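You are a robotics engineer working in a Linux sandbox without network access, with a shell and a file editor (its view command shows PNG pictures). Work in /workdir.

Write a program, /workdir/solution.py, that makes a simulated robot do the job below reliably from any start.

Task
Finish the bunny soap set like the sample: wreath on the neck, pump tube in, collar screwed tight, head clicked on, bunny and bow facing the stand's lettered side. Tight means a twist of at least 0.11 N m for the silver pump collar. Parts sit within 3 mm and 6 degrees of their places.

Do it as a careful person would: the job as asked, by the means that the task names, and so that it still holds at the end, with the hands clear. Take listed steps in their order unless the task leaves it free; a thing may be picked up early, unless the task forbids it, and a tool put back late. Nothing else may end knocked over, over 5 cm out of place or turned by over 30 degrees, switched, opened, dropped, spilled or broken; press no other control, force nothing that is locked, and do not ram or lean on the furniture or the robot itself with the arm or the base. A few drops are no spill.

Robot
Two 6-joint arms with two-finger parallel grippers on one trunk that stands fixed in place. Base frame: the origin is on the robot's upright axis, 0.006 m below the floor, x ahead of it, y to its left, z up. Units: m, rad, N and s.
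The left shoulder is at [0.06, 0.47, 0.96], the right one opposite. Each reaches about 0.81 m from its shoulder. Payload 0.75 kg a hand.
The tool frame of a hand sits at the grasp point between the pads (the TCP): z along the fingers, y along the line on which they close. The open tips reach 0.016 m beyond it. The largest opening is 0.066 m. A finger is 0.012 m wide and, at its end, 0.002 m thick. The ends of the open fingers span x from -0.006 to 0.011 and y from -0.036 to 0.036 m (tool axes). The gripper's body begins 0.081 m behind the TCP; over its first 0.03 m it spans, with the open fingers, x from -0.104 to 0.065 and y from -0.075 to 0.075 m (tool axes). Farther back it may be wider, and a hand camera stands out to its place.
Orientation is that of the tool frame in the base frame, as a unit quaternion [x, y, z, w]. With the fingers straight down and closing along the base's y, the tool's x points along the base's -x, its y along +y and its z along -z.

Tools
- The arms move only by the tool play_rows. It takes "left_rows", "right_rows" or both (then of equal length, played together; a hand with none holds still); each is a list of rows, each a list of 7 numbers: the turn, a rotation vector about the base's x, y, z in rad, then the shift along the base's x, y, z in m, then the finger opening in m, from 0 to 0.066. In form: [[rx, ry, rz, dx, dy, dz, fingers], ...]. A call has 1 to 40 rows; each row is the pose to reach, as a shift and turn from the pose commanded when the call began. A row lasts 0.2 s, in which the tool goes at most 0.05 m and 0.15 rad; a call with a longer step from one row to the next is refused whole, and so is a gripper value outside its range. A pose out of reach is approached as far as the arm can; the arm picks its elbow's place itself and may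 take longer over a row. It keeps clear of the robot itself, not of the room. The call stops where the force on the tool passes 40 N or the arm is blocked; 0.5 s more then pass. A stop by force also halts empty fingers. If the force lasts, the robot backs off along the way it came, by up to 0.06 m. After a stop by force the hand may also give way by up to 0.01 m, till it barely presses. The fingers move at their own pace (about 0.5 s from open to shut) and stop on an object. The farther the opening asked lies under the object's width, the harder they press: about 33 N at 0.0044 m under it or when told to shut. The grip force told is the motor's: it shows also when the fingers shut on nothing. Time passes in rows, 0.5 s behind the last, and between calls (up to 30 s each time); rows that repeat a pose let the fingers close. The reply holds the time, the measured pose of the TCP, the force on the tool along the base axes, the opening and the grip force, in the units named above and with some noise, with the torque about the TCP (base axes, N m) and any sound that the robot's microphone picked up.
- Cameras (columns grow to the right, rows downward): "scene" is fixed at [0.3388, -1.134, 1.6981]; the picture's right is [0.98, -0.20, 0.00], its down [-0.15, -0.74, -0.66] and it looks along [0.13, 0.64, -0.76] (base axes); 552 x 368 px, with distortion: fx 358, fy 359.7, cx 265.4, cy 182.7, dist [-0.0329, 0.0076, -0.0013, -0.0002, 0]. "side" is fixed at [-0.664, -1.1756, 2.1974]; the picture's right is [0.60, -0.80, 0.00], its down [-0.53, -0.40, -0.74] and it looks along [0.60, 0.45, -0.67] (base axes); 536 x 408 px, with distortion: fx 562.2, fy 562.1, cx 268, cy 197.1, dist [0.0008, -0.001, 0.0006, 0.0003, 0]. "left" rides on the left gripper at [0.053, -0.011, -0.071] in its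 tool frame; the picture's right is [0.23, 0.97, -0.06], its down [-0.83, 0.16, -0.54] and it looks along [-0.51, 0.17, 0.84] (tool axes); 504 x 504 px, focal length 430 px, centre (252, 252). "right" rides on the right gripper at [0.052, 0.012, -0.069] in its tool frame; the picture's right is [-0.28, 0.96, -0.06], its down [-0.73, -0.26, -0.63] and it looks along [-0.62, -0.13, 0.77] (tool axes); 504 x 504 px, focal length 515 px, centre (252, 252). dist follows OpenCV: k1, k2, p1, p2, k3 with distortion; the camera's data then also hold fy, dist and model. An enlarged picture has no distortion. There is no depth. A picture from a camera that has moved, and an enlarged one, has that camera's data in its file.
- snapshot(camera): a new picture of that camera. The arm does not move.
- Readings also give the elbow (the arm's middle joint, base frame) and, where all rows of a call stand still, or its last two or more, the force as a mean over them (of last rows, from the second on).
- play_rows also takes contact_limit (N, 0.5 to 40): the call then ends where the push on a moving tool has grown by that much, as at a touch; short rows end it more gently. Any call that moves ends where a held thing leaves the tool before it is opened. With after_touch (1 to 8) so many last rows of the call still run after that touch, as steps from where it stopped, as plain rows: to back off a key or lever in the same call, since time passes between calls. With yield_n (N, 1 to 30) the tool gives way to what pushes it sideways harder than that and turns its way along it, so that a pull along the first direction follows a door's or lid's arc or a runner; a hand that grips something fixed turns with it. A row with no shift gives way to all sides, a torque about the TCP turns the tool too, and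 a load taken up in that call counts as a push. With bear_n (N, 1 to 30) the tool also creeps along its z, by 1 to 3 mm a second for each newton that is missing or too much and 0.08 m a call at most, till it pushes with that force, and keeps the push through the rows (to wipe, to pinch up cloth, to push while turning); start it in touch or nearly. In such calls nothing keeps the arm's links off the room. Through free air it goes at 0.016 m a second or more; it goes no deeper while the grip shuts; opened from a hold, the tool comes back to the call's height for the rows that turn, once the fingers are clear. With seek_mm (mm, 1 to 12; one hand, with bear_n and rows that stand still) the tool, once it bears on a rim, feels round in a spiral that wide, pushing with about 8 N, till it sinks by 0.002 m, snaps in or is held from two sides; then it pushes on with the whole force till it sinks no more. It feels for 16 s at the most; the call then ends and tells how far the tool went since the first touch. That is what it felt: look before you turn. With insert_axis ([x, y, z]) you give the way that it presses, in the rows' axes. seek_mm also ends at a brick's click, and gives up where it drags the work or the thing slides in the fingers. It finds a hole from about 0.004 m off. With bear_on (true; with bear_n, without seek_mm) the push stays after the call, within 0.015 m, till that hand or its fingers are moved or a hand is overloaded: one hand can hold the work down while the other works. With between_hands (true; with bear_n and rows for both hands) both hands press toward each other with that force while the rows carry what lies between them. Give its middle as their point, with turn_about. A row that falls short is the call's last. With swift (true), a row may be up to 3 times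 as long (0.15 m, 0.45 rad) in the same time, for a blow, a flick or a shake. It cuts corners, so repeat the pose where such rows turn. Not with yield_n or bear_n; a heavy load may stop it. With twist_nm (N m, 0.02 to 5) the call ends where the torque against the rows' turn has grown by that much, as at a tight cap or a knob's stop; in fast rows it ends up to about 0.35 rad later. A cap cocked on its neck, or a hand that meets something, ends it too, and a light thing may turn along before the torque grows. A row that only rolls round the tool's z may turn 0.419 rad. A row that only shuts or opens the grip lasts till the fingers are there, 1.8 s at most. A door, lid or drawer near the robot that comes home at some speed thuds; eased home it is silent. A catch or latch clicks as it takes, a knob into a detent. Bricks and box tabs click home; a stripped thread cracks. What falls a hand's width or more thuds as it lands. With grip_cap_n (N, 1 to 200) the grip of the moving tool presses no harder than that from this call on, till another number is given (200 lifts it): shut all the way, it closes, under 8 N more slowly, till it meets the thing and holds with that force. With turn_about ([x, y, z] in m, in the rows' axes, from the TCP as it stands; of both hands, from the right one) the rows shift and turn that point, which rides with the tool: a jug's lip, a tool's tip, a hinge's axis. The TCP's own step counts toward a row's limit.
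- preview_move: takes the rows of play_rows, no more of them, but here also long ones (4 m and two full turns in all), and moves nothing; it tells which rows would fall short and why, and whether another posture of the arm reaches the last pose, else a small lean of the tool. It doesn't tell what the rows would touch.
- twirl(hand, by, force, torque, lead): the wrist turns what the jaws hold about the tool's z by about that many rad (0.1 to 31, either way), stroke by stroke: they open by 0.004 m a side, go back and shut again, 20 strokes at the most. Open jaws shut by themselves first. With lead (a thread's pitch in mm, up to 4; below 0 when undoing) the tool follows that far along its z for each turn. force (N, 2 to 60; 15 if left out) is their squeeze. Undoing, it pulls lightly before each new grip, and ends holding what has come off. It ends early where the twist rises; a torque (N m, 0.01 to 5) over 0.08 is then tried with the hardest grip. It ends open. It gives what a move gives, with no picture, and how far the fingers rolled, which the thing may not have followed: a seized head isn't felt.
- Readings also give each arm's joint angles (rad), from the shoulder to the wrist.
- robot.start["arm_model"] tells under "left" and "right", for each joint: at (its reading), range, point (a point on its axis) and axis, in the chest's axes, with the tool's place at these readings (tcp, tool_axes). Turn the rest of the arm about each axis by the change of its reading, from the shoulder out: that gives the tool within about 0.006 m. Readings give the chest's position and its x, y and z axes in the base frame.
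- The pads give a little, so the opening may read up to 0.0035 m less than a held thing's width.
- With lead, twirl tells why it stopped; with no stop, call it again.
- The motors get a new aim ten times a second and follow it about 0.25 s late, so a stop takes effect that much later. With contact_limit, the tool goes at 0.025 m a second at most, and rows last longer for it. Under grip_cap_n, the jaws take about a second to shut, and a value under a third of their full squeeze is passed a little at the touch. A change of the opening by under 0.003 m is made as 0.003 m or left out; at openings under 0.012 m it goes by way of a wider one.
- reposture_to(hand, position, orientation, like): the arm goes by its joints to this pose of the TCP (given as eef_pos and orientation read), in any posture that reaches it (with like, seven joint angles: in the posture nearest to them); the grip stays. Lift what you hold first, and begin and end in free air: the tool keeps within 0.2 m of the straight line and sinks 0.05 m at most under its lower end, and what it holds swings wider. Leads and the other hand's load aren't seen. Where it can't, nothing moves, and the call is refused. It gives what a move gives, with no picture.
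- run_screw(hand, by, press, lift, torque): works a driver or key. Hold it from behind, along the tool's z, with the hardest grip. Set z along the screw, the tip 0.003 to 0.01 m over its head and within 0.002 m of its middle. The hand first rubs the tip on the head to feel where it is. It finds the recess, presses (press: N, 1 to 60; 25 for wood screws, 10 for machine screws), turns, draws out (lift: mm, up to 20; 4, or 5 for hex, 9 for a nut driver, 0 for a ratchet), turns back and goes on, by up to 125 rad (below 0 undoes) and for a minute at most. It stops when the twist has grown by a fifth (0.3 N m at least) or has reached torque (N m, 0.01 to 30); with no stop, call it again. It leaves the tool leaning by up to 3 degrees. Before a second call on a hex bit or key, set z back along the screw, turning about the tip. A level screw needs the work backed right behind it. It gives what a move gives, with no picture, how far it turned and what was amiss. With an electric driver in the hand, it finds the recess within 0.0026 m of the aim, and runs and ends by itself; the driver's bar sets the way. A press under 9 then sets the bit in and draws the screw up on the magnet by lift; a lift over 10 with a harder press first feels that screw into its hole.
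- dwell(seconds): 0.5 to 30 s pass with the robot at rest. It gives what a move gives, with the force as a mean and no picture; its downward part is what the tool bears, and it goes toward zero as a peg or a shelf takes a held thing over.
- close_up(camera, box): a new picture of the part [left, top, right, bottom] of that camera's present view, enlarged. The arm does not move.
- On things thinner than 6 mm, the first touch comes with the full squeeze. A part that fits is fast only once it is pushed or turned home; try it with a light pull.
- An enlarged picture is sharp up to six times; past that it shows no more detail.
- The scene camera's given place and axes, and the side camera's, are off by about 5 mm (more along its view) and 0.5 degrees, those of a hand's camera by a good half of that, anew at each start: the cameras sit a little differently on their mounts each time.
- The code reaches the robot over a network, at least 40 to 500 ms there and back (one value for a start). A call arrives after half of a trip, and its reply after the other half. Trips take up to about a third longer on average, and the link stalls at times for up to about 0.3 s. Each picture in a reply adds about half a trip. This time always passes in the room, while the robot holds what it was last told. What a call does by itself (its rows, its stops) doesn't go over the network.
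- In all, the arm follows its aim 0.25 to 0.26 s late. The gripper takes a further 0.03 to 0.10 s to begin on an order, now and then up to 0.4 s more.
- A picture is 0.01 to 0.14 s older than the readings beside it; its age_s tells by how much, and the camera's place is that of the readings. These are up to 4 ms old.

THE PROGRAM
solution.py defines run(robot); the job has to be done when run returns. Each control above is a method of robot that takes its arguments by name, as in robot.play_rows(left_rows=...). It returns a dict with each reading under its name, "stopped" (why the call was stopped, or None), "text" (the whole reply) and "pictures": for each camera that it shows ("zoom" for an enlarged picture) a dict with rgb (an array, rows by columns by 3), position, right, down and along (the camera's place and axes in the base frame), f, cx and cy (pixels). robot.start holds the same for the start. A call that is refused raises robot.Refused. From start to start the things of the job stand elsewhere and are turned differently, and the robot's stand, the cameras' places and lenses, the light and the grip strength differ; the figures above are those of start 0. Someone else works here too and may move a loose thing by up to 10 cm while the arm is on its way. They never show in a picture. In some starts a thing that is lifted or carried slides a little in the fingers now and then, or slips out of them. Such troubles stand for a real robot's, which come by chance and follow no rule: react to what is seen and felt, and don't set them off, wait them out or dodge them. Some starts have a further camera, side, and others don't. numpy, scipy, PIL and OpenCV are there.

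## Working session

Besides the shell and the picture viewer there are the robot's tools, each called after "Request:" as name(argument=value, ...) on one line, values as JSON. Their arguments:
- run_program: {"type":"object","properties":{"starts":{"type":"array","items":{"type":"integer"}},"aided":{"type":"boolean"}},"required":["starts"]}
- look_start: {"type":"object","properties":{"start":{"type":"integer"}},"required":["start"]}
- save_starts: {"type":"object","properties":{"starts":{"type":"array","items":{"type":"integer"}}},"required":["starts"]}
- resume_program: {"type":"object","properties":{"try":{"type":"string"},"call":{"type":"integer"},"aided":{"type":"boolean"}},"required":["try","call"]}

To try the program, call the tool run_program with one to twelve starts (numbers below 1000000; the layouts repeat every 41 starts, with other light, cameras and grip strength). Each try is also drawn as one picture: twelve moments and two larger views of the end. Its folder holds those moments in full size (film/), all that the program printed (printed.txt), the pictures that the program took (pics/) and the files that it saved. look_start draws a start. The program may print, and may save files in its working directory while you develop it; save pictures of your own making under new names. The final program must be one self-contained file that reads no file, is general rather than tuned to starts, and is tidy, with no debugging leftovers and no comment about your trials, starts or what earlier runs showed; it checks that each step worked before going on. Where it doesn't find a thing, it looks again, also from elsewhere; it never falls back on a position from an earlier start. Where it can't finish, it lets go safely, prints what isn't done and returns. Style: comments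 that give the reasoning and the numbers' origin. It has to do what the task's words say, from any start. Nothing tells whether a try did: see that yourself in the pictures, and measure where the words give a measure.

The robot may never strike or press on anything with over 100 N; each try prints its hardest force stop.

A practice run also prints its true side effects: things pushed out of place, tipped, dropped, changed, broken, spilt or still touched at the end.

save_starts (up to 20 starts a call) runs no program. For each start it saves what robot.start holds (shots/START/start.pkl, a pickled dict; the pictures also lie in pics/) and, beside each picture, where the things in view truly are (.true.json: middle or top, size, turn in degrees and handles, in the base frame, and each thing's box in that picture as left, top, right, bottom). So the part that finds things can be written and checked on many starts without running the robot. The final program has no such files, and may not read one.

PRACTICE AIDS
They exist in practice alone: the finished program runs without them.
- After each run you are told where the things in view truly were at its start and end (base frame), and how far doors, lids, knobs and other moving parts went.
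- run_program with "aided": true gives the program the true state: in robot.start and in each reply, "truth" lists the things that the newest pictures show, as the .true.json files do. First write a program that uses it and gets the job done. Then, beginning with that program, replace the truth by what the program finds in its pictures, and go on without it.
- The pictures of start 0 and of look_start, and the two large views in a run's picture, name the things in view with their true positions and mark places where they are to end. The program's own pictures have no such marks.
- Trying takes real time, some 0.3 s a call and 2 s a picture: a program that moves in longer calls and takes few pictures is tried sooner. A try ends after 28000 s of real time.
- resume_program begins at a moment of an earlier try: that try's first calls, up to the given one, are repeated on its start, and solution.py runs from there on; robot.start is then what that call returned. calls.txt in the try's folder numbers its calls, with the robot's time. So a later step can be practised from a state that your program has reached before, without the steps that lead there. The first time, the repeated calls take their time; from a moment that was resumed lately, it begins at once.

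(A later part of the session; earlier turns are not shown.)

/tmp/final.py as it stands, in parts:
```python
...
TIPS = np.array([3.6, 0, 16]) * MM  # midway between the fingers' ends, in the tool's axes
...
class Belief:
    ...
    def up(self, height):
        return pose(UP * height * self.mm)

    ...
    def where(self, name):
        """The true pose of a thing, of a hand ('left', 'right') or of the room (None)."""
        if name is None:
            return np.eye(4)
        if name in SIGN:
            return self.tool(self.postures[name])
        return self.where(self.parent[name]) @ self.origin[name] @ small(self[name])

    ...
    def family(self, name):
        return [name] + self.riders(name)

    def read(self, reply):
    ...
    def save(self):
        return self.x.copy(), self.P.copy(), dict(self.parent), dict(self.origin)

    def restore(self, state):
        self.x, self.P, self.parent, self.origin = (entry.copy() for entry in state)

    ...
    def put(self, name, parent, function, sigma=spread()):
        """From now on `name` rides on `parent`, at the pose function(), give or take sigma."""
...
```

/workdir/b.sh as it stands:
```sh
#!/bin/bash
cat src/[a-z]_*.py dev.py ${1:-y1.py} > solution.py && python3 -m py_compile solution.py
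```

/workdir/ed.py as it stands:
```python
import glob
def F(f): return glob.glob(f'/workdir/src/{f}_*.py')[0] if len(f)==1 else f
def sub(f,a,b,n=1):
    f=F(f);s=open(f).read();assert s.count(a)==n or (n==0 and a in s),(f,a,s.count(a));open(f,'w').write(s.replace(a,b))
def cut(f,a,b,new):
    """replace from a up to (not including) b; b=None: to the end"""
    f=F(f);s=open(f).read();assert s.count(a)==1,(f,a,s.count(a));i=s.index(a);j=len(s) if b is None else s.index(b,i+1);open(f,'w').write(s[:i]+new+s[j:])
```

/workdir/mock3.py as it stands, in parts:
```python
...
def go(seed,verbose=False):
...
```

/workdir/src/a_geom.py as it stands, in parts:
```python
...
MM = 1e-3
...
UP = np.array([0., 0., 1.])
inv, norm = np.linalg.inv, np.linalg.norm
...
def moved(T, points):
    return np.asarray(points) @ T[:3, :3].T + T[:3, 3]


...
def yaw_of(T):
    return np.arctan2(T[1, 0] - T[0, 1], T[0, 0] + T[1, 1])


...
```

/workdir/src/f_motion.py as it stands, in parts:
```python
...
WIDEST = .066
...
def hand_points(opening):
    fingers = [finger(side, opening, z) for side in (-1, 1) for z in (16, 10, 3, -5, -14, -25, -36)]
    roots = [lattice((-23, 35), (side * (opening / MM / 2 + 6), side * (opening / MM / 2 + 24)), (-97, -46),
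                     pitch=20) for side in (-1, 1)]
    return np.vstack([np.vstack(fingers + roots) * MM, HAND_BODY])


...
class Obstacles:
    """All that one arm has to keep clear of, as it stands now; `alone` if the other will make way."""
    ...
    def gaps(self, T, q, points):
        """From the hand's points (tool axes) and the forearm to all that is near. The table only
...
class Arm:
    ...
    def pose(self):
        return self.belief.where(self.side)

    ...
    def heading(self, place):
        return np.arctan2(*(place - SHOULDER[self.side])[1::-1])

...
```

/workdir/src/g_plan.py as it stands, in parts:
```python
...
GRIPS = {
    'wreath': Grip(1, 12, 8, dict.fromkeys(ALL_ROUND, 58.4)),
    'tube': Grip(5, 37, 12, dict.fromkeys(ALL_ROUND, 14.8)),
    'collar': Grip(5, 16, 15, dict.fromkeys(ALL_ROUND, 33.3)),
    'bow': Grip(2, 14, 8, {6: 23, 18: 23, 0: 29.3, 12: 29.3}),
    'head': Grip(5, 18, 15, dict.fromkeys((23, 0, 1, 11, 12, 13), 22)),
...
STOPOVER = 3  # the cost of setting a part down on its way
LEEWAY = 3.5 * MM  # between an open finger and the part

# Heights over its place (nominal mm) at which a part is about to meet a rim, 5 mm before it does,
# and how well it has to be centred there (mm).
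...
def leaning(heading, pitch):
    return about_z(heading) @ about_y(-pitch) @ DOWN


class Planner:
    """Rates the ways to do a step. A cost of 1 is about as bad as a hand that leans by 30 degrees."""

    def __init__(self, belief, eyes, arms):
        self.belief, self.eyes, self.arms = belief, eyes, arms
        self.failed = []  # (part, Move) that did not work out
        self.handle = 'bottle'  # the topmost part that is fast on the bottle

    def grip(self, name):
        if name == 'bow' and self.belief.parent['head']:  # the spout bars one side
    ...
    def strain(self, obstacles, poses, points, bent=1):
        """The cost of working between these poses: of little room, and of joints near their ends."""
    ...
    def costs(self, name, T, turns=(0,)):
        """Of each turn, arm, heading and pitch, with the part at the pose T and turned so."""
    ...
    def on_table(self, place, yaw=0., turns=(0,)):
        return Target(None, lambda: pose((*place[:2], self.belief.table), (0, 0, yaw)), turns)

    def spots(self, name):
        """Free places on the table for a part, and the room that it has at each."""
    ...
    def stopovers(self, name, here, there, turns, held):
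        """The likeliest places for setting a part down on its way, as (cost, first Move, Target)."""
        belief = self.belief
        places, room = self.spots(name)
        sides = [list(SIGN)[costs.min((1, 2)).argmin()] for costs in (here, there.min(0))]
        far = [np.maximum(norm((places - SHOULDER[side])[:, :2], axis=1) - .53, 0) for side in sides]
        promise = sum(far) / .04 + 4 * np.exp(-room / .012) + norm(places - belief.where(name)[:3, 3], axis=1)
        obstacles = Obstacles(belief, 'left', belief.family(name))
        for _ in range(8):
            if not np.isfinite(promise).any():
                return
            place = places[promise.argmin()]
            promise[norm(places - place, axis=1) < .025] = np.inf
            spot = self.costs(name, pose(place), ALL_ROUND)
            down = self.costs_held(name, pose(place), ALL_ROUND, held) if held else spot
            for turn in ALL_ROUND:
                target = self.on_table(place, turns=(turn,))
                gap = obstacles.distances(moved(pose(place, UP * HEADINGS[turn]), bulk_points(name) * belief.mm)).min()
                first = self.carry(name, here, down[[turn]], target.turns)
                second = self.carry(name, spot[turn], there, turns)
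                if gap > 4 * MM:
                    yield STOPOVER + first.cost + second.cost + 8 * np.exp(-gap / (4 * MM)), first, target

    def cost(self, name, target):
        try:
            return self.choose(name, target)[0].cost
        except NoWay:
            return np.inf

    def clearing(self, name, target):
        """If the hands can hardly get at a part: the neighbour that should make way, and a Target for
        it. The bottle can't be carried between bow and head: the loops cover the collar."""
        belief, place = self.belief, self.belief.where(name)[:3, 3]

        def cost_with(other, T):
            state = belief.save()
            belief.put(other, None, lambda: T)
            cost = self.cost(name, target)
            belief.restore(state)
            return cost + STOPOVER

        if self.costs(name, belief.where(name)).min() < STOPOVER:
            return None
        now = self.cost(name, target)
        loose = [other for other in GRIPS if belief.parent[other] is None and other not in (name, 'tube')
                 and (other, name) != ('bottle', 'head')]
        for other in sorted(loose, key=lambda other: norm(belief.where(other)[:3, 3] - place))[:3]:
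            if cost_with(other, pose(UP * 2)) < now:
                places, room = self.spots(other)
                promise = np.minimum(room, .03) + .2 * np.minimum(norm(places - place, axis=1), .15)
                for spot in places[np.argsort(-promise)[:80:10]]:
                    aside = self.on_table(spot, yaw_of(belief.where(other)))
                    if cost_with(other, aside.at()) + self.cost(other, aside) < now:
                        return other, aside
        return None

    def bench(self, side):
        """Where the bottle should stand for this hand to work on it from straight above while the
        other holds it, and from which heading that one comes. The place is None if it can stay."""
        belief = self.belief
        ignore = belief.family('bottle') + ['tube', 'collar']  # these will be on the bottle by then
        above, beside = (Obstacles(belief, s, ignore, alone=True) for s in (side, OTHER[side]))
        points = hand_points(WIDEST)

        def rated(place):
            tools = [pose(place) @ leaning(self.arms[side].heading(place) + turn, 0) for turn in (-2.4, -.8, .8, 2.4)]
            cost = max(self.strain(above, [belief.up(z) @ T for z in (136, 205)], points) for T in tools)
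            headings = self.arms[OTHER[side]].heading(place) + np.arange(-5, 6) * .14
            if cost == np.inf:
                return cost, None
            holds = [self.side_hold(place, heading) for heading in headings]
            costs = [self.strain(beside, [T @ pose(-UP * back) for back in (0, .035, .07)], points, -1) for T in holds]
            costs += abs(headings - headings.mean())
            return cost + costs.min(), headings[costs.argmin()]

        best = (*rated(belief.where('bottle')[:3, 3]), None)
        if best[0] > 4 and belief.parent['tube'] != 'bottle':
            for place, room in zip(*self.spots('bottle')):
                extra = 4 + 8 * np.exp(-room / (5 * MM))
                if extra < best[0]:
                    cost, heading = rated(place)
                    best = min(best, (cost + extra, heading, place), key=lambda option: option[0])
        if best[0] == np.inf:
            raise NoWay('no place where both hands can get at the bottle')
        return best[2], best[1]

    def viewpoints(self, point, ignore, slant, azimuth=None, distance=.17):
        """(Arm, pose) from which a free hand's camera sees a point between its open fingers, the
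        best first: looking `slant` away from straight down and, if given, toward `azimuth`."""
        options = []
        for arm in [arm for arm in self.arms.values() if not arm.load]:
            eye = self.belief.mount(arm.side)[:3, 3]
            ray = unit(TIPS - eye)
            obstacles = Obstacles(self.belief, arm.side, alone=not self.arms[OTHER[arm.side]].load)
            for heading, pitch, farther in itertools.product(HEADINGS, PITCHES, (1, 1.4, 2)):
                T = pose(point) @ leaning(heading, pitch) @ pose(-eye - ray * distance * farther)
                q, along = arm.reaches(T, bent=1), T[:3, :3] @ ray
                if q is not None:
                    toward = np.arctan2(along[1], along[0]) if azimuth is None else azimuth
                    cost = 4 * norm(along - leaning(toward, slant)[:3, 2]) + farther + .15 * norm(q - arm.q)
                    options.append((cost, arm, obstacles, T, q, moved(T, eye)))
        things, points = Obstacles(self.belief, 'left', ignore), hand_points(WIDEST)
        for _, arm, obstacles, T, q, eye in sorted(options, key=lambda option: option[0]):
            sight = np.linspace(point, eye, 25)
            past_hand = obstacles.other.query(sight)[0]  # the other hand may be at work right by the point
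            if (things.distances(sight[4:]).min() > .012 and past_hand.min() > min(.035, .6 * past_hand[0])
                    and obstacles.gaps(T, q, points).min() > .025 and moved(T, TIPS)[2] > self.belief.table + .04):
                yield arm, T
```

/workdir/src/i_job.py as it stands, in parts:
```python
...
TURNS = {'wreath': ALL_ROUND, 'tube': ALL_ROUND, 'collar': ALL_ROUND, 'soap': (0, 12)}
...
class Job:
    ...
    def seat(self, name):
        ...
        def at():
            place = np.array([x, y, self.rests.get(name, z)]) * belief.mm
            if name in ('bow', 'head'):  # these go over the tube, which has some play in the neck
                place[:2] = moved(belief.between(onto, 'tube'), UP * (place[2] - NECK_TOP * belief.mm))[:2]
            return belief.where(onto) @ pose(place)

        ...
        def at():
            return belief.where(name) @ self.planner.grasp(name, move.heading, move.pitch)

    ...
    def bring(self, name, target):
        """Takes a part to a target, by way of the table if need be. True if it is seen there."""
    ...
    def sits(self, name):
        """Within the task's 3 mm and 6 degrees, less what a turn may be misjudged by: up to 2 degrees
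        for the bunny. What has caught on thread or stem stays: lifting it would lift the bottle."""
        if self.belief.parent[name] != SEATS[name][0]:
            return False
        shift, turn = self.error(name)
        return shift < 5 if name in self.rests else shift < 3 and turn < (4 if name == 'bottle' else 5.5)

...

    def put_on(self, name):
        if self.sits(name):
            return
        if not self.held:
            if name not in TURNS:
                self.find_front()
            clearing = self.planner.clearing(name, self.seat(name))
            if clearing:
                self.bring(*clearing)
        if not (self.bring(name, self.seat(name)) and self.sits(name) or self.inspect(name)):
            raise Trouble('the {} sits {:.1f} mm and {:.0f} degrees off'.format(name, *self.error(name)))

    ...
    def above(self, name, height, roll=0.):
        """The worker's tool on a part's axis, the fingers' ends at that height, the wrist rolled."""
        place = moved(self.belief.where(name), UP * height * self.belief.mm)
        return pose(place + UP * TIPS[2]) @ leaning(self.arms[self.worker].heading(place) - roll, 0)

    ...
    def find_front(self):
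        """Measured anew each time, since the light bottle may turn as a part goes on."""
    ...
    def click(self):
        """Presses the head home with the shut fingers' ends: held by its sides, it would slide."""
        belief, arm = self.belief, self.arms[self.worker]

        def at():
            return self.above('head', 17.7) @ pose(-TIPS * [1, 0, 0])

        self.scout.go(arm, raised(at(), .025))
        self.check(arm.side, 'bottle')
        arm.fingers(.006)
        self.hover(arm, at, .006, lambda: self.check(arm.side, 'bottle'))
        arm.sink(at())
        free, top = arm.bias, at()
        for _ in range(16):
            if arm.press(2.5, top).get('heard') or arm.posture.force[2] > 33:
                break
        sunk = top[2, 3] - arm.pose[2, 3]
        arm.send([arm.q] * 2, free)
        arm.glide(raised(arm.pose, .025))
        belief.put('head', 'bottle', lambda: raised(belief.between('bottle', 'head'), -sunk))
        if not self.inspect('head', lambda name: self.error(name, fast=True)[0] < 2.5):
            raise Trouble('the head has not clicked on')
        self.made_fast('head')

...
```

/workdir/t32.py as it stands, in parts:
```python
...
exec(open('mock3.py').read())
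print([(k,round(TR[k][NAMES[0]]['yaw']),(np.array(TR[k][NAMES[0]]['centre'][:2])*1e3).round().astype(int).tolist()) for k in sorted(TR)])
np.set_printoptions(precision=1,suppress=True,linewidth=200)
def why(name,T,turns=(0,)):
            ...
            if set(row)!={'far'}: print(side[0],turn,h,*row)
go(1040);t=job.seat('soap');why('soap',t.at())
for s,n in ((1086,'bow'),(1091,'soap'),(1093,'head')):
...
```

```bash
cd /workdir && export OMP_NUM_THREADS=1 && cat > /tmp/e.py <<'E'
from ed import *
cut('g','    def clearing(self','        def cost_with(other','''    def clearing(self, name, target, movable):
        """If the hands can hardly get at a part, or not at all at its place: which of the movable
        things should make way, and a Target for it."""
        belief, place = self.belief, self.belief.where(name)[:3, 3]

''')
cut('g','        if self.costs(name, belief.where(name)).min() < STOPOVER:','    def bench(self','''        now = self.cost(name, target)
        if now < np.inf and self.costs(name, belief.where(name)).min() < STOPOVER:
            return None
        for other in sorted(movable, key=lambda other: norm(belief.where(other)[:3, 3] - place))[:3]:
            if cost_with(other, pose(UP * 2)) < now:
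                places, room = self.spots(other)
                away = np.minimum(norm(places - place, axis=1), norm(places - target.at()[:3, 3], axis=1))
                for spot in likeliest(places, -np.minimum(room, .03) - .2 * np.minimum(away, .15)):
                    aside = self.on_table(spot, yaw_of(belief.where(other)))
                    if cost_with(other, aside.at()) + self.cost(other, aside) < now:
                        return other, aside
        return None

''')
sub('g','''        for _ in range(8):
            if not np.isfinite(promise).any():
                return
            place = places[promise.argmin()]
            promise[norm(places - place, axis=1) < .025] = np.inf
            spot =''','''        for place in likeliest(places, doubt):
            spot =''')
sub('g','promise = sum(far) / .04','doubt = sum(far) / .04')
sub('g','''class Planner:
''','''def likeliest(places, doubt):
    """Eight places that lie well apart, those of least doubt first."""
    places = places[np.argsort(doubt)]
    for _ in range(8):
        if len(places):
            yield places[0]
            places = places[norm(places - places[0], axis=1) > .025]


class Planner:
''')
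cut('i','    def put_on(self','        if not (self.bring(name, self.seat(name))','''    def make_way(self, name):
        """Moves what bars the way. The bottle can't be carried between bow and head, as the loops
        cover the collar; so it makes way for the head before the bow goes on."""
        loose = [other for other in GRIPS if self.belief.parent[other] is None and other not in (name, 'tube')
                 and (other, name) != ('bottle', 'head')]
        for part, movable in [('head', ['bottle'])] * (name == 'bow') + [(name, loose)]:
            clearing = self.planner.clearing(part, self.seat(part), movable)
            if clearing:
                self.bring(*clearing)

    def put_on(self, name):
        if self.sits(name):
            return
        if not self.held:
            self.make_way(name)
            if name not in TURNS:
                self.find_front()
''')
E
PYTHONPATH=. python3 /tmp/e.py && (python3 mock3.py 1040 1086 & python3 mock3.py 1093 1051; wait)
```

```text
1040 L14 ok 29s
1093 L13 FAIL 34s x380 bow:l36>T bow:l0 | head:no way to take head to its place@bring>choose x5;
1086 L6 FAIL 24s x286 tub:l0 col:l24 | bow:no way to take bow to its place@bring>choose x5;
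1051 L25 FAIL 195s x298 tub:l0 col:l0 | bow:no way to take bow to its place@bring>choose x5;
```

```bash
cd /workdir && export OMP_NUM_THREADS=1 && grep -n "def make_way" -A 22 src/i_job.py && python3 - <<'E'
s=open('t32.py').read()
s=s[:s.index('go(1040)')].replace("print([(k,round","if 0: print([(k,round")
open('t32.py','w').write(s)
E
cat > t33.py <<'E'
exec(open('t32.py').read())
for s,n in ((1086,'bow'),(1093,'head')):
    go(s);print('bottle',B.where('bottle')[:3,3]*1e3);st=B.save();B.put('bottle',None,lambda:pose(UP*2));why(n,B.where(n));print('cost without bottle',job.planner.cost(n,job.seat(n)));B.restore(st);print('bottle grasp',job.planner.costs('bottle',B.where('bottle')).min((0,2,3)))
E
python3 t33.py
```

```text
225:    def make_way(self, name):
226-        """Moves what bars the way. The bottle can't be carried between bow and head, as the loops
227-        cover the collar; so it makes way for the head before the bow goes on."""
228-        loose = [other for other in GRIPS if self.belief.parent[other] is None and other not in (name, 'tube')
229-                 and (other, name) != ('bottle', 'head')]
230-        for part, movable in [('head', ['bottle'])] * (name == 'bow') + [(name, loose)]:
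231-            clearing = self.planner.clearing(part, self.seat(part), movable)
232-            if clearing:
233-                self.bring(*clearing)
234-
235-    def put_on(self, name):
236-        if self.sits(name):
237-            return
238-        if not self.held:
239-            self.make_way(name)
240-            if name not in TURNS:
241-                self.find_front()
242-        if not (self.bring(name, self.seat(name)) and self.sits(name) or self.inspect(name)):
243-            raise Trouble('the {} sits {:.1f} mm and {:.0f} degrees off'.format(name, *self.error(name)))
244-
245-    # -- The other steps --
246-
247-    def make_room(self):
1086 L6 FAIL 24s x286 tub:l0 col:l24 | bow:no way to take bow to its place@bring>choose x5;
bottle [280. 220. 761.]
l 0 6 J4+0.61 J4+0.51 J5-0.17 J5-0.04 plat-3 plat-1 plat2 plat-10 J6+0.02 J6+0.02
l 0 18 plat-10 plat-9 plat1 plat-2 plat-5 J5-0.02 J5-0.18 J4+0.49 J4+0.60 J4+0.57
l 0 0 tabl-4 hold4 hold19 plat13 plat1 plat-10 plat-10 plat-10 plat-10 plat-10
l 0 12 plat-10 plat-10 plat-10 plat-6 plat6 plat19 hold18 hold-0 hold-1 tabl-9
r 0 6 far far far far far far far plat-10 plat-10 plat-10
r 0 18 plat-10 plat-9 far far far far far far far far
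cost without bottle inf
bottle grasp [0.  0.1]
1093 L13 FAIL 35s x380 bow:l36>T bow:l0 | head:no way to take head to its place@bring>choose x5;
bottle [360.  60. 757.]
l 0 23 J4+0.77 J5-0.07 J6+0.07 J6+0.15 J6+0.18 far far far far far
l 0 0 J4-0.39 J5-0.03 samp25 samp12 J6-0.02 far far far far far
l 0 1 tabl-1 samp29 samp29 samp15 samp-2 far far far far far
l 0 11 far far far far samp-8 samp-10 samp-1 J5-0.05 J4+0.72 J4+1.02
l 0 12 far far far far samp-27 samp-27 samp-0 J5-0.01 J4-0.33 J4-0.79
l 0 13 far far far far samp-27 samp-27 samp2 samp30 tabl15 J4-0.20
r 0 23 far far J3-0.07 samp9 samp-5 samp-10 samp-26 samp-28 samp-28 samp-28
r 0 0 J2+1.24 samp25 samp25 samp12 samp-6 samp-26 samp-26 samp-27 samp-27 samp-28
r 0 1 tabl-1 samp29 samp29 samp15 samp-2 samp-21 samp-25 samp-26 J2+0.00 J2+0.78
r 0 11 samp-25 samp-26 samp-21 samp-9 samp-8 samp-10 samp-1 far far far
r 0 12 samp-28 samp-28 samp-27 samp-27 samp-27 samp-27 samp-0 samp26 J2+0.88 far
r 0 13 J2+0.10 samp-24 samp-27 samp-26 samp-27 samp-27 samp2 samp30 tabl15 J2+0.08
cost without bottle inf
bottle grasp [0. 0.]
```

```bash
cd /workdir && export OMP_NUM_THREADS=1 && cat > /tmp/e.py <<'E'
from ed import *
cut('g','        def cost_with(other','    def bench(self','''        def cost_with(other, T, goal):
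            state = belief.save()
            belief.put(other, None, lambda: T)
            cost = self.cost(name, goal)
            belief.restore(state)
            return cost + STOPOVER * (3 if other == 'bottle' else 1)  # each move may break it

        now, end = self.cost(name, target), target.at()
        if now < np.inf and self.costs(name, belief.where(name)).min() < STOPOVER:
            return None
        for other in sorted(movable, key=lambda other: norm(belief.where(other)[:3, 3] - place))[:3]:
            if cost_with(other, pose(UP * 2), target._replace(at=end.copy)) < now:  # if it were gone
                places, room = self.spots(other)
                away = np.minimum(norm(places - place, axis=1), norm(places - end[:3, 3], axis=1))
                for spot in likeliest(places, -np.minimum(room, .03) - .2 * np.minimum(away, .15)):
                    aside = self.on_table(spot, yaw_of(belief.where(other)))
                    if cost_with(other, aside.at(), target) + self.cost(other, aside) < now:
                        return other, aside
        return None

''')
E
PYTHONPATH=. python3 /tmp/e.py && (python3 mock3.py 1040 1086 & python3 mock3.py 1093 1091; wait); ./b.sh y3.py; cat y3.py | head -60
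```

```text
1040 L14 ok 30s
1093 L13 ok 45s
1091 L11 FAIL 17s x287 bow:l0 hea:l0 | soap:no way to take soap to its place@bring>choose x5;
1086 L6 FAIL 36s x286 bow:l24 hea:l24 | head:left arm can't get there@click>__init__ x5;
@harness
def run(robot):
    job = Job(robot); job.run()
    if robot.start.get('truth'):
        robot.snapshot(camera='scene')
        try: job.eyes.take(job.scout.view(job.belief.where('bottle')[:3, 3] + UP * .09, list(SEARCH), 50 * DEG, distance=.25))
        except Trouble: pass
        tell(*SEATS, 'stand')
```

```bash
cd /workdir && export OMP_NUM_THREADS=1 && cat > /tmp/e.py <<'E'
from ed import *
sub('g','''                away = np.minimum(norm(places - place, axis=1), norm(places - end[:3, 3], axis=1))
                for spot in likeliest(places, -np.minimum(room, .03) - .2 * np.minimum(away, .15)):
''','''                way, *away = (norm(places - p, axis=1) for p in (belief.where(other)[:3, 3], place, end[:3, 3]))
                for spot in likeliest(places, np.exp(-room / .012) + 3 * np.exp(-np.min(away, 0) / .04) + way):
''')
sub('g','''    def bench(self, side):
''','''    def overhead(self, obstacles, place, roll):
        """The cost of working on the bottle at a place from straight above, the wrist rolled so."""
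        T = pose(place) @ leaning(self.arms[obstacles.side].heading(place) - roll, 0)
        return self.strain(obstacles, [self.belief.up(z) @ T for z in (136, 205)], OPEN_HAND)

    def presser(self, usual):
        """The side and the wrist's roll for pressing the head: the usual ones, unless they are hard."""
        belief, place = self.belief, self.belief.where('bottle')[:3, 3]
        costs = {(side, roll): self.overhead(Obstacles(belief, side, belief.family('bottle'), alone=True), place, roll)
                 for side in SIGN for roll in (0, -1.6, 1.6)}
        return min(costs, key=lambda way: costs[way] + 2 * (way != (usual, 0)))

    def bench(self, side):
''')
sub('g','''        points = hand_points(WIDEST)

        def rated(place):
            tools = [pose(place) @ leaning(self.arms[side].heading(place) + turn, 0) for turn in (-2.4, -.8, .8, 2.4)]
            cost = max(self.strain(above, [belief.up(z) @ T for z in (136, 205)], points) for T in tools)
''','''
        def rated(place):
            cost = max(self.overhead(above, place, roll) for roll in (-2.4, -.8, .8, 2.4))
''')
sub('g','''            costs = [self.strain(beside, [T @ pose(-UP * back) for back in (0, .035, .07)], points, -1) for T in holds]
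''','''            costs = [self.strain(beside, [T @ pose(-UP * d) for d in (0, .035, .07)], OPEN_HAND, -1) for T in holds]
''')
sub('g','''        things, points = Obstacles(self.belief, 'left', ignore), hand_points(WIDEST)
''','''        things = Obstacles(self.belief, 'left', ignore)
''')
sub('g','''                    and obstacles.gaps(T, q, points).min() > .025 and moved(T, TIPS)[2] > self.belief.table + .04):''','''                    and obstacles.gaps(T, q, OPEN_HAND).min() > .025 and moved(T, TIPS)[2] > self.belief.table + .04):''')
sub('g','''LEEWAY = 3.5 * MM  # between an open finger and the part
''','''LEEWAY = 3.5 * MM  # between an open finger and the part
OPEN_HAND = hand_points(WIDEST)
''')
sub('i','''        belief, arm = self.belief, self.arms[self.worker]

        def at():
            return self.above('head', 17.7) @ pose(-TIPS * [1, 0, 0])
''','''        self.worker, roll = self.planner.presser(self.worker)
        belief, arm = self.belief, self.arms[self.worker]

        def at():
            return self.above('head', 17.7, roll) @ pose(-TIPS * [1, 0, 0])
''')
E
PYTHONPATH=. python3 /tmp/e.py && (python3 mock3.py 1040 1086 & python3 mock3.py 1093 1 2; wait); ./b.sh y3.py; awk 'length>120' src/*.py
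```

```text
1040 L14 ok 23s
1093 L13 ok 41s
1086 L6 ok 30s
1 L1 ok 34s
2 L2 ok 29s
```

Request:
run_program(starts=[61,62,63,64,65,66,67,108], aided=true)

```text
start 61: the program ran to its end; ended at 1106 s after 617 calls; force stops 0; side effects: none; picture: runs/044_start61/film.png
truly, at the start (base frame, m): marble soap stand middle [0.413, 0.051, 0.76], turned -88.0 degrees; small bunny bottle middle [0.444, 0.289, 0.817], turned -83.0 degrees; paper rose wreath middle [0.289, 0.098, 0.757], turned -66.0 degrees; white pump tube middle [0.432, 0.208, 0.836], turned -18.0 degrees; purple satin bow middle [0.259, -0.097, 0.758], turned 93.0 degrees; oval guest soap middle [0.278, -0.163, 0.762], turned 3.0 degrees; silver pump collar middle [0.32, 0.191, 0.76], turned -20.0 degrees; silver pump head middle [0.344, 0.014, 0.76], turned -91.0 degrees; sample soap set middle [0.4, -0.133, 0.856], turned -96.0 degrees; tall pump holder middle [0.432, 0.208, 0.813], turned -95.0 degrees; flat paintbrush middle [0.588, -0.16, 0.755], turned -73.0 degrees; glitter jar lid middle [0.464, 0.514, 0.864], turned -54.0 degrees; paint bottle cap middle [0.602, 0.519, 0.985], turned -22.0 degrees; sealed sequin box middle [0.521, 0.383, 0.767], turned -57.0 degrees; scalloped paper plate middle [0.607, 0.182, 0.799], turned -71.0 degrees; black plastic tray middle [0.521, 0.383, 0.757], turned -57.0 degrees
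truly, at the end (base frame, m): marble soap stand middle [0.413, 0.051, 0.76], turned -88.0 degrees; small bunny bottle middle [0.412, 0.086, 0.826], turned -89.0 degrees; paper rose wreath middle [0.412, 0.086, 0.874], turned -159.0 degrees; white pump tube middle [0.412, 0.085, 0.851], turned 25.0 degrees; purple satin bow middle [0.409, 0.086, 0.903], turned -91.0 degrees; oval guest soap middle [0.414, 0.016, 0.771], turned -89.0 degrees; silver pump collar middle [0.412, 0.086, 0.888], turned -79.0 degrees; silver pump head middle [0.412, 0.07, 0.928], turned -89.0 degrees; sample soap set middle [0.4, -0.133, 0.856], turned -96.0 degrees; glitter jar lid middle [0.464, 0.514, 0.864], turned -54.0 degrees; tall pump holder middle [0.432, 0.208, 0.813], turned -95.0 degrees; glitter jar middle [0.464, 0.514, 0.809], turned -54.0 degrees; paint bottle cap middle [0.602, 0.519, 0.985], turned -22.0 degrees; paint bottle middle [0.602, 0.519, 0.94], turned -22.0 degrees; sealed sequin box middle [0.521, 0.383, 0.767], turned -57.0 degrees; black plastic tray middle [0.521, 0.383, 0.757], turned -57.0 degrees
The soap set is finished.

start 62: the program ran to its end; ended at 1324 s after 879 calls; force stops 0; side effects: none; picture: runs/044_start62/film.png
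truly, at the start (base frame, m): marble soap stand middle [0.503, 0.038, 0.763], turned -98.0 degrees; small bunny bottle middle [0.51, 0.181, 0.816], turned -98.0 degrees; paper rose wreath middle [0.385, -0.021, 0.761], turned 17.0 degrees; white pump tube middle [0.452, 0.283, 0.834], turned 73.0 degrees; purple satin bow middle [0.378, 0.097, 0.762], turned 69.0 degrees; oval guest soap middle [0.37, -0.231, 0.765], turned -24.0 degrees; silver pump collar middle [0.356, 0.035, 0.763], turned 163.0 degrees; silver pump head middle [0.378, -0.148, 0.764], turned 38.0 degrees; tall pump holder middle [0.452, 0.283, 0.813], turned -108.0 degrees; sealed sequin box middle [0.558, 0.369, 0.77], turned -67.0 degrees; black plastic tray middle [0.558, 0.369, 0.761], turned -67.0 degrees; sample soap set middle [0.474, -0.181, 0.852], turned -98.0 degrees; scalloped paper plate middle [0.687, 0.14, 0.803], turned -72.0 degrees; paint bottle cap middle [0.702, 0.457, 0.854], turned -37.0 degrees; wrapped napkin pack middle [0.716, 0.148, 0.802], turned -71.0 degrees; paint bottle middle [0.702, 0.457, 0.809], turned -37.0 degrees
truly, at the end (base frame, m): marble soap stand middle [0.503, 0.038, 0.763], turned -98.0 degrees; small bunny bottle middle [0.501, 0.248, 0.782], turned -55.0 degrees; paper rose wreath middle [0.539, 0.273, 0.783], turned 125.0 degrees; white pump tube middle [0.52, 0.261, 0.782], turned -55.0 degrees; purple satin bow middle [0.57, 0.298, 0.777], turned 125.0 degrees; oval guest soap middle [0.499, 0.007, 0.774], turned 82.0 degrees; silver pump collar middle [0.549, 0.28, 0.781], turned -52.0 degrees; silver pump head middle [0.586, 0.294, 0.79], turned -56.0 degrees; tall pump holder middle [0.452, 0.283, 0.813], turned -108.0 degrees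; sample soap set middle [0.474, -0.181, 0.852], turned -98.0 degrees; glitter jar lid middle [0.553, 0.538, 0.879], turned -73.0 degrees; sealed sequin box middle [0.558, 0.369, 0.77], turned -67.0 degrees; glitter jar middle [0.553, 0.538, 0.819], turned -73.0 degrees; black plastic tray middle [0.558, 0.369, 0.761], turned -67.0 degrees; scalloped paper plate middle [0.687, 0.14, 0.803], turned -72.0 degrees; paint bottle middle [0.702, 0.457, 0.944], turned -28.0 degrees
truly, parts that move: white craft case lid turns from 0 (shut) to 105 (open) degrees: -0 at the start, -0 to -0 on the way, -0 at the end
bottle on the stand: stopped in row 1 (left hand): the held thing left the tool; the commanded pose is now the measured one
bottle on the stand: not found: bottle
bottle on the stand: not found: bottle
bottle on the stand: not found: bottle
bottle on the stand: not found: bottle
Not done: bottle on the stand, all parts in their places

start 63: the program ran to its end; ended at 761 s after 520 calls; force stops 0; side effects: none; picture: runs/044_start63/film.png
truly, at the start (base frame, m): marble soap stand middle [0.459, 0.02, 0.772], turned -90.0 degrees; small bunny bottle middle [0.378, 0.305, 0.823], turned 109.0 degrees; paper rose wreath middle [0.367, 0.145, 0.77], turned -89.0 degrees; white pump tube middle [0.481, 0.184, 0.84], turned 145.0 degrees; purple satin bow middle [0.389, 0.059, 0.771], turned -1.0 degrees; oval guest soap middle [0.307, 0.043, 0.774], turned 84.0 degrees; silver pump collar middle [0.316, -0.132, 0.772], turned -175.0 degrees; silver pump head middle [0.338, -0.032, 0.773], turned -7.0 degrees; sample soap set middle [0.429, -0.139, 0.858], turned -109.0 degrees; tall pump holder middle [0.481, 0.184, 0.82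], turned -143.0 degrees; sealed sequin box middle [0.538, 0.314, 0.78], turned -127.0 degrees; flat paintbrush middle [0.599, -0.235, 0.769], turned 5.0 degrees; black plastic tray middle [0.538, 0.314, 0.77], turned -127.0 degrees; scalloped paper plate middle [0.632, 0.147, 0.812], turned -66.0 degrees; wrapped napkin pack middle [0.659, 0.158, 0.81], turned -65.0 degrees; paint bottle cap middle [0.584, 0.456, 0.998], turned -18.0 degrees
truly, at the end (base frame, m): marble soap stand middle [0.459, 0.02, 0.772], turned -90.0 degrees; small bunny bottle middle [0.459, 0.051, 0.832], turned -90.0 degrees; paper rose wreath middle [0.459, 0.051, 0.875], turned 100.0 degrees; white pump tube middle [0.459, 0.051, 0.854], turned -142.0 degrees; purple satin bow middle [0.456, 0.051, 0.901], turned -90.0 degrees; oval guest soap middle [0.458, -0.01, 0.782], turned 92.0 degrees; silver pump collar middle [0.459, 0.051, 0.887], turned 171.0 degrees; silver pump head middle [0.458, 0.037, 0.922], turned -92.0 degrees; tall pump holder middle [0.481, 0.184, 0.82], turned -143.0 degrees; sample soap set middle [0.429, -0.139, 0.858], turned -109.0 degrees; scalloped paper plate middle [0.632, 0.147, 0.812], turned -66.0 degrees; sealed sequin box middle [0.538, 0.314, 0.78], turned -127.0 degrees; black plastic tray middle [0.538, 0.314, 0.77], turned -127.0 degrees; wrapped napkin pack middle [0.659, 0.158, 0.81], turned -65.0 degrees; gel pen cap middle [0.696, 0.107, 0.77], turned 93.0 degrees; paint bottle cap middle [0.584, 0.456, 0.998], turned -18.0 degrees
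soap on the stand: the soap is not to be seen where it should be
The soap set is finished.

start 64: the program ran to its end; ended at 851 s after 568 calls; force stops 0; side effects: none; picture: runs/044_start64/film.png
truly, at the start (base frame, m): marble soap stand middle [0.445, 0.037, 0.769], turned -108.0 degrees; small bunny bottle middle [0.326, 0.285, 0.822], turned 6.0 degrees; paper rose wreath middle [0.399, 0.154, 0.766], turned 55.0 degrees; white pump tube middle [0.479, 0.191, 0.84], turned 79.0 degrees; purple satin bow middle [0.334, 0.021, 0.767], turned 97.0 degrees; oval guest soap middle [0.343, -0.154, 0.771], turned -80.0 degrees; silver pump collar middle [0.335, 0.079, 0.769], turned -73.0 degrees; silver pump head middle [0.518, -0.115, 0.77], turned 170.0 degrees; glitter jar lid middle [0.442, 0.464, 0.87], turned -85.0 degrees; sample soap set middle [0.43, -0.217, 0.858], turned -93.0 degrees; glitter jar middle [0.442, 0.464, 0.818], turned -85.0 degrees; paint bottle cap middle [0.673, 0.467, 0.995], turned 24.0 degrees; sealed sequin box middle [0.498, 0.322, 0.776], turned -77.0 degrees; paint bottle middle [0.673, 0.467, 0.95], turned 24.0 degrees; tall pump holder middle [0.479, 0.191, 0.819], turned -101.0 degrees; black plastic tray middle [0.498, 0.322, 0.767], turned -77.0 degrees
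truly, at the end (base frame, m): marble soap stand middle [0.445, 0.037, 0.769], turned -108.0 degrees; small bunny bottle middle [0.455, 0.067, 0.83], turned -106.0 degrees; paper rose wreath middle [0.455, 0.066, 0.875], turned -26.0 degrees; white pump tube middle [0.455, 0.066, 0.854], turned -134.0 degrees; purple satin bow middle [0.452, 0.067, 0.902], turned -107.0 degrees; oval guest soap middle [0.436, 0.008, 0.779], turned 72.0 degrees; silver pump collar middle [0.455, 0.067, 0.888], turned -94.0 degrees; silver pump head middle [0.451, 0.052, 0.924], turned -106.0 degrees; glitter jar lid middle [0.442, 0.464, 0.87], turned -85.0 degrees; sample soap set middle [0.43, -0.217, 0.858], turned -93.0 degrees; glitter jar middle [0.442, 0.464, 0.818], turned -85.0 degrees; tall pump holder middle [0.479, 0.191, 0.819], turned -101.0 degrees; paint bottle cap middle [0.619, 0.464, 0.995], turned -13.0 degrees; sealed sequin box middle [0.498, 0.322, 0.776], turned -77.0 degrees; paint bottle middle [0.619, 0.464, 0.95], turned -13.0 degrees; black plastic tray middle [0.498, 0.322, 0.767], turned -77.0 degrees
head on: the head is not to be seen where it should be
The soap set is finished.

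start 65: the program ran to its end; ended at 839 s after 574 calls; force stops 0; side effects: none; picture: runs/044_start65/film.png
truly, at the start (base frame, m): marble soap stand middle [0.465, -0.02, 0.759], turned -107.0 degrees; small bunny bottle middle [0.446, 0.261, 0.815], turned 175.0 degrees; paper rose wreath middle [0.38, 0.111, 0.756], turned -105.0 degrees; white pump tube middle [0.462, 0.113, 0.834], turned 36.0 degrees; purple satin bow middle [0.351, -0.049, 0.757], turned 57.0 degrees; oval guest soap middle [0.371, -0.174, 0.761], turned -72.0 degrees; silver pump collar middle [0.373, 0.022, 0.759], turned 46.0 degrees; silver pump head middle [0.304, -0.292, 0.76], turned -138.0 degrees; tall pump holder middle [0.462, 0.113, 0.812], turned -98.0 degrees; sample soap set middle [0.452, -0.222, 0.853], turned -92.0 degrees; sealed sequin box middle [0.559, 0.324, 0.766], turned -58.0 degrees; black plastic tray middle [0.559, 0.324, 0.756], turned -58.0 degrees; scalloped paper plate middle [0.676, 0.096, 0.8], turned -71.0 degrees; wrapped napkin pack middle [0.707, 0.105, 0.799], turned -71.0 degrees; flat paintbrush middle [0.61, -0.292, 0.754], turned -37.0 degrees; glitter jar lid middle [0.546, 0.501, 0.866], turned -52.0 degrees
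truly, at the end (base frame, m): marble soap stand middle [0.465, -0.02, 0.759], turned -107.0 degrees; small bunny bottle middle [0.475, 0.012, 0.824], turned -108.0 degrees; paper rose wreath middle [0.475, 0.013, 0.872], turned -70.0 degrees; white pump tube middle [0.475, 0.012, 0.849], turned 166.0 degrees; purple satin bow middle [0.472, 0.013, 0.9], turned -109.0 degrees; oval guest soap middle [0.454, -0.054, 0.77], turned -107.0 degrees; silver pump collar middle [0.475, 0.012, 0.886], turned -14.0 degrees; silver pump head middle [0.47, -0.002, 0.924], turned -110.0 degrees; sample soap set middle [0.452, -0.222, 0.853], turned -92.0 degrees; tall pump holder middle [0.462, 0.113, 0.812], turned -98.0 degrees; glitter jar lid middle [0.546, 0.501, 0.866], turned -52.0 degrees; glitter jar middle [0.546, 0.501, 0.81], turned -52.0 degrees; sealed sequin box middle [0.559, 0.324, 0.766], turned -58.0 degrees; scalloped paper plate middle [0.676, 0.096, 0.8], turned -71.0 degrees; black plastic tray middle [0.559, 0.324, 0.756], turned -58.0 degrees; flat paintbrush middle [0.61, -0.292, 0.754], turned -37.0 degrees
The soap set is finished.

start 66: the program ran to its end; ended at 813 s after 556 calls; force stops 0; side effects: none; picture: runs/044_start66/film.png
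truly, at the start (base frame, m): marble soap stand middle [0.417, 0.071, 0.759], turned -96.0 degrees; small bunny bottle middle [0.412, 0.226, 0.816], turned 27.0 degrees; paper rose wreath middle [0.309, 0.199, 0.756], turned -81.0 degrees; white pump tube middle [0.344, 0.309, 0.835], turned 158.0 degrees; purple satin bow middle [0.323, -0.186, 0.757], turned 24.0 degrees; oval guest soap middle [0.328, -0.065, 0.761], turned -3.0 degrees; silver pump collar middle [0.297, 0.08, 0.759], turned 153.0 degrees; silver pump head middle [0.282, -0.108, 0.76], turned -95.0 degrees; sample soap set middle [0.411, -0.175, 0.855], turned -87.0 degrees; tall pump holder middle [0.344, 0.309, 0.813], turned -89.0 degrees; scalloped paper plate middle [0.58, 0.203, 0.796], turned -61.0 degrees; paint bottle cap middle [0.508, 0.505, 0.984], turned -13.0 degrees; sealed sequin box middle [0.447, 0.408, 0.767], turned -75.0 degrees; paint bottle middle [0.508, 0.505, 0.94], turned -13.0 degrees; wrapped napkin pack middle [0.609, 0.217, 0.797], turned -61.0 degrees; black plastic tray middle [0.447, 0.408, 0.757], turned -75.0 degrees
truly, at the end (base frame, m): marble soap stand middle [0.417, 0.071, 0.759], turned -96.0 degrees; small bunny bottle middle [0.42, 0.104, 0.825], turned -96.0 degrees; paper rose wreath middle [0.419, 0.104, 0.874], turned 43.0 degrees; white pump tube middle [0.42, 0.104, 0.851], turned 63.0 degrees; purple satin bow middle [0.416, 0.105, 0.903], turned -97.0 degrees; oval guest soap middle [0.413, 0.037, 0.77], turned 83.0 degrees; silver pump collar middle [0.42, 0.104, 0.888], turned 35.0 degrees; silver pump head middle [0.418, 0.089, 0.927], turned -97.0 degrees; tall pump holder middle [0.344, 0.309, 0.813], turned -89.0 degrees; scalloped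 paper plate middle [0.58, 0.203, 0.796], turned -61.0 degrees; sample soap set middle [0.411, -0.175, 0.855], turned -87.0 degrees; sealed sequin box middle [0.447, 0.408, 0.767], turned -75.0 degrees; wrapped napkin pack middle [0.609, 0.217, 0.797], turned -61.0 degrees; black plastic tray middle [0.447, 0.408, 0.757], turned -75.0 degrees; paint bottle cap middle [0.508, 0.505, 0.984], turned -13.0 degrees; paint bottle middle [0.508, 0.505, 0.94], turned -13.0 degrees
The soap set is finished.

start 67: the program ran to its end; ended at 1128 s after 620 calls; force stops 0; side effects: none; picture: runs/044_start67/film.png
truly, at the start (base frame, m): marble soap stand middle [0.37, 0.16, 0.762], turned -68.0 degrees; small bunny bottle middle [0.271, 0.152, 0.816], turned -172.0 degrees; paper rose wreath middle [0.22, 0.227, 0.76], turned -92.0 degrees; white pump tube middle [0.233, 0.364, 0.834], turned -172.0 degrees; purple satin bow middle [0.284, 0.084, 0.761], turned -161.0 degrees; oval guest soap middle [0.268, -0.168, 0.764], turned 3.0 degrees; silver pump collar middle [0.225, 0.067, 0.762], turned -69.0 degrees; silver pump head middle [0.228, -0.076, 0.763], turned 77.0 degrees; sample soap set middle [0.333, -0.045, 0.853], turned -86.0 degrees; paint bottle cap middle [0.464, 0.551, 0.988], turned -5.0 degrees; paint bottle middle [0.464, 0.551, 0.943], turned -5.0 degrees; paint bottle cap middle [0.518, 0.562, 0.988], turned 32.0 degrees; paint bottle middle [0.518, 0.562, 0.943], turned 32.0 degrees; paint bottle cap middle [0.571, 0.572, 0.988], turned 19.0 degrees; paint bottle cap middle [0.464, 0.551, 0.853], turned -14.0 degrees; flat paintbrush middle [0.472, -0.08, 0.758], turned -64.0 degrees
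truly, at the end (base frame, m): marble soap stand middle [0.37, 0.16, 0.762], turned -68.0 degrees; small bunny bottle middle [0.358, 0.19, 0.825], turned -69.0 degrees; paper rose wreath middle [0.359, 0.19, 0.871], turned -1.0 degrees; white pump tube middle [0.358, 0.19, 0.849], turned 80.0 degrees; purple satin bow middle [0.355, 0.189, 0.898], turned -68.0 degrees; oval guest soap middle [0.381, 0.131, 0.773], turned 111.0 degrees; silver pump collar middle [0.358, 0.19, 0.884], turned 15.0 degrees; silver pump head middle [0.363, 0.176, 0.922], turned -68.0 degrees; sample soap set middle [0.333, -0.046, 0.853], turned -87.0 degrees; paint bottle cap middle [0.464, 0.551, 0.988], turned -5.0 degrees; tall pump holder middle [0.233, 0.364, 0.813], turned -123.0 degrees; paint bottle middle [0.464, 0.551, 0.943], turned -5.0 degrees; paint bottle cap middle [0.518, 0.562, 0.988], turned 32.0 degrees; sealed sequin box middle [0.378, 0.444, 0.771], turned -107.0 degrees; paint bottle middle [0.518, 0.562, 0.943], turned 32.0 degrees; paint bottle cap middle [0.464, 0.551, 0.853], turned -14.0 degrees
truly, parts that move: white craft case lid turns from 0 (shut) to 105 (open) degrees: -0 at the start, -0 to -0 on the way, -0 at the end
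wreath on the neck: the left arm fell short
The soap set is finished.

start 108: the program ran to its end; ended at 1166 s after 628 calls; force stops 0; side effects: none; picture: runs/044_start108/film.png
truly, at the start (base frame, m): marble soap stand middle [0.37, 0.16, 0.762], turned -68.0 degrees; small bunny bottle middle [0.271, 0.152, 0.816], turned -172.0 degrees; paper rose wreath middle [0.22, 0.227, 0.76], turned -92.0 degrees; white pump tube middle [0.233, 0.364, 0.834], turned -172.0 degrees; purple satin bow middle [0.284, 0.084, 0.761], turned -161.0 degrees; oval guest soap middle [0.268, -0.168, 0.764], turned 3.0 degrees; silver pump collar middle [0.225, 0.067, 0.762], turned -69.0 degrees; silver pump head middle [0.228, -0.076, 0.763], turned 77.0 degrees; sample soap set middle [0.333, -0.046, 0.853], turned -86.0 degrees; paint bottle cap middle [0.464, 0.551, 0.988], turned -5.0 degrees; paint bottle middle [0.464, 0.551, 0.943], turned -5.0 degrees; paint bottle cap middle [0.518, 0.562, 0.988], turned 32.0 degrees; glitter jar lid middle [0.314, 0.619, 0.867], turned -95.0 degrees; tall pump holder middle [0.233, 0.364, 0.813], turned -123.0 degrees; paint bottle middle [0.518, 0.562, 0.943], turned 32.0 degrees; paint bottle cap middle [0.464, 0.551, 0.853], turned -14.0 degrees
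truly, at the end (base frame, m): marble soap stand middle [0.37, 0.16, 0.762], turned -68.0 degrees; small bunny bottle middle [0.357, 0.189, 0.825], turned -68.0 degrees; paper rose wreath middle [0.358, 0.189, 0.871], turned 14.0 degrees; white pump tube middle [0.357, 0.189, 0.849], turned 78.0 degrees; purple satin bow middle [0.354, 0.188, 0.898], turned -68.0 degrees; oval guest soap middle [0.382, 0.131, 0.773], turned 112.0 degrees; silver pump collar middle [0.357, 0.189, 0.884], turned 52.0 degrees; silver pump head middle [0.363, 0.176, 0.922], turned -68.0 degrees; sample soap set middle [0.333, -0.046, 0.853], turned -86.0 degrees; paint bottle cap middle [0.464, 0.551, 0.988], turned -5.0 degrees; tall pump holder middle [0.232, 0.364, 0.813], turned -123.0 degrees; paint bottle middle [0.464, 0.551, 0.943], turned -5.0 degrees; paint bottle cap middle [0.518, 0.562, 0.988], turned 32.0 degrees; sealed sequin box middle [0.378, 0.444, 0.771], turned -107.0 degrees; paint bottle middle [0.518, 0.562, 0.943], turned 32.0 degrees; paint bottle cap middle [0.464, 0.551, 0.853], turned -14.0 degrees
truly, parts that move: white craft case lid turns from 0 (shut) to 105 (open) degrees: -0 at the start, -0 to -0 on the way, -0 at the end
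wreath on the neck: the left arm fell short
wreath on the neck: the left arm fell short
wreath on the neck: the left arm fell short
The soap set is finished.
```

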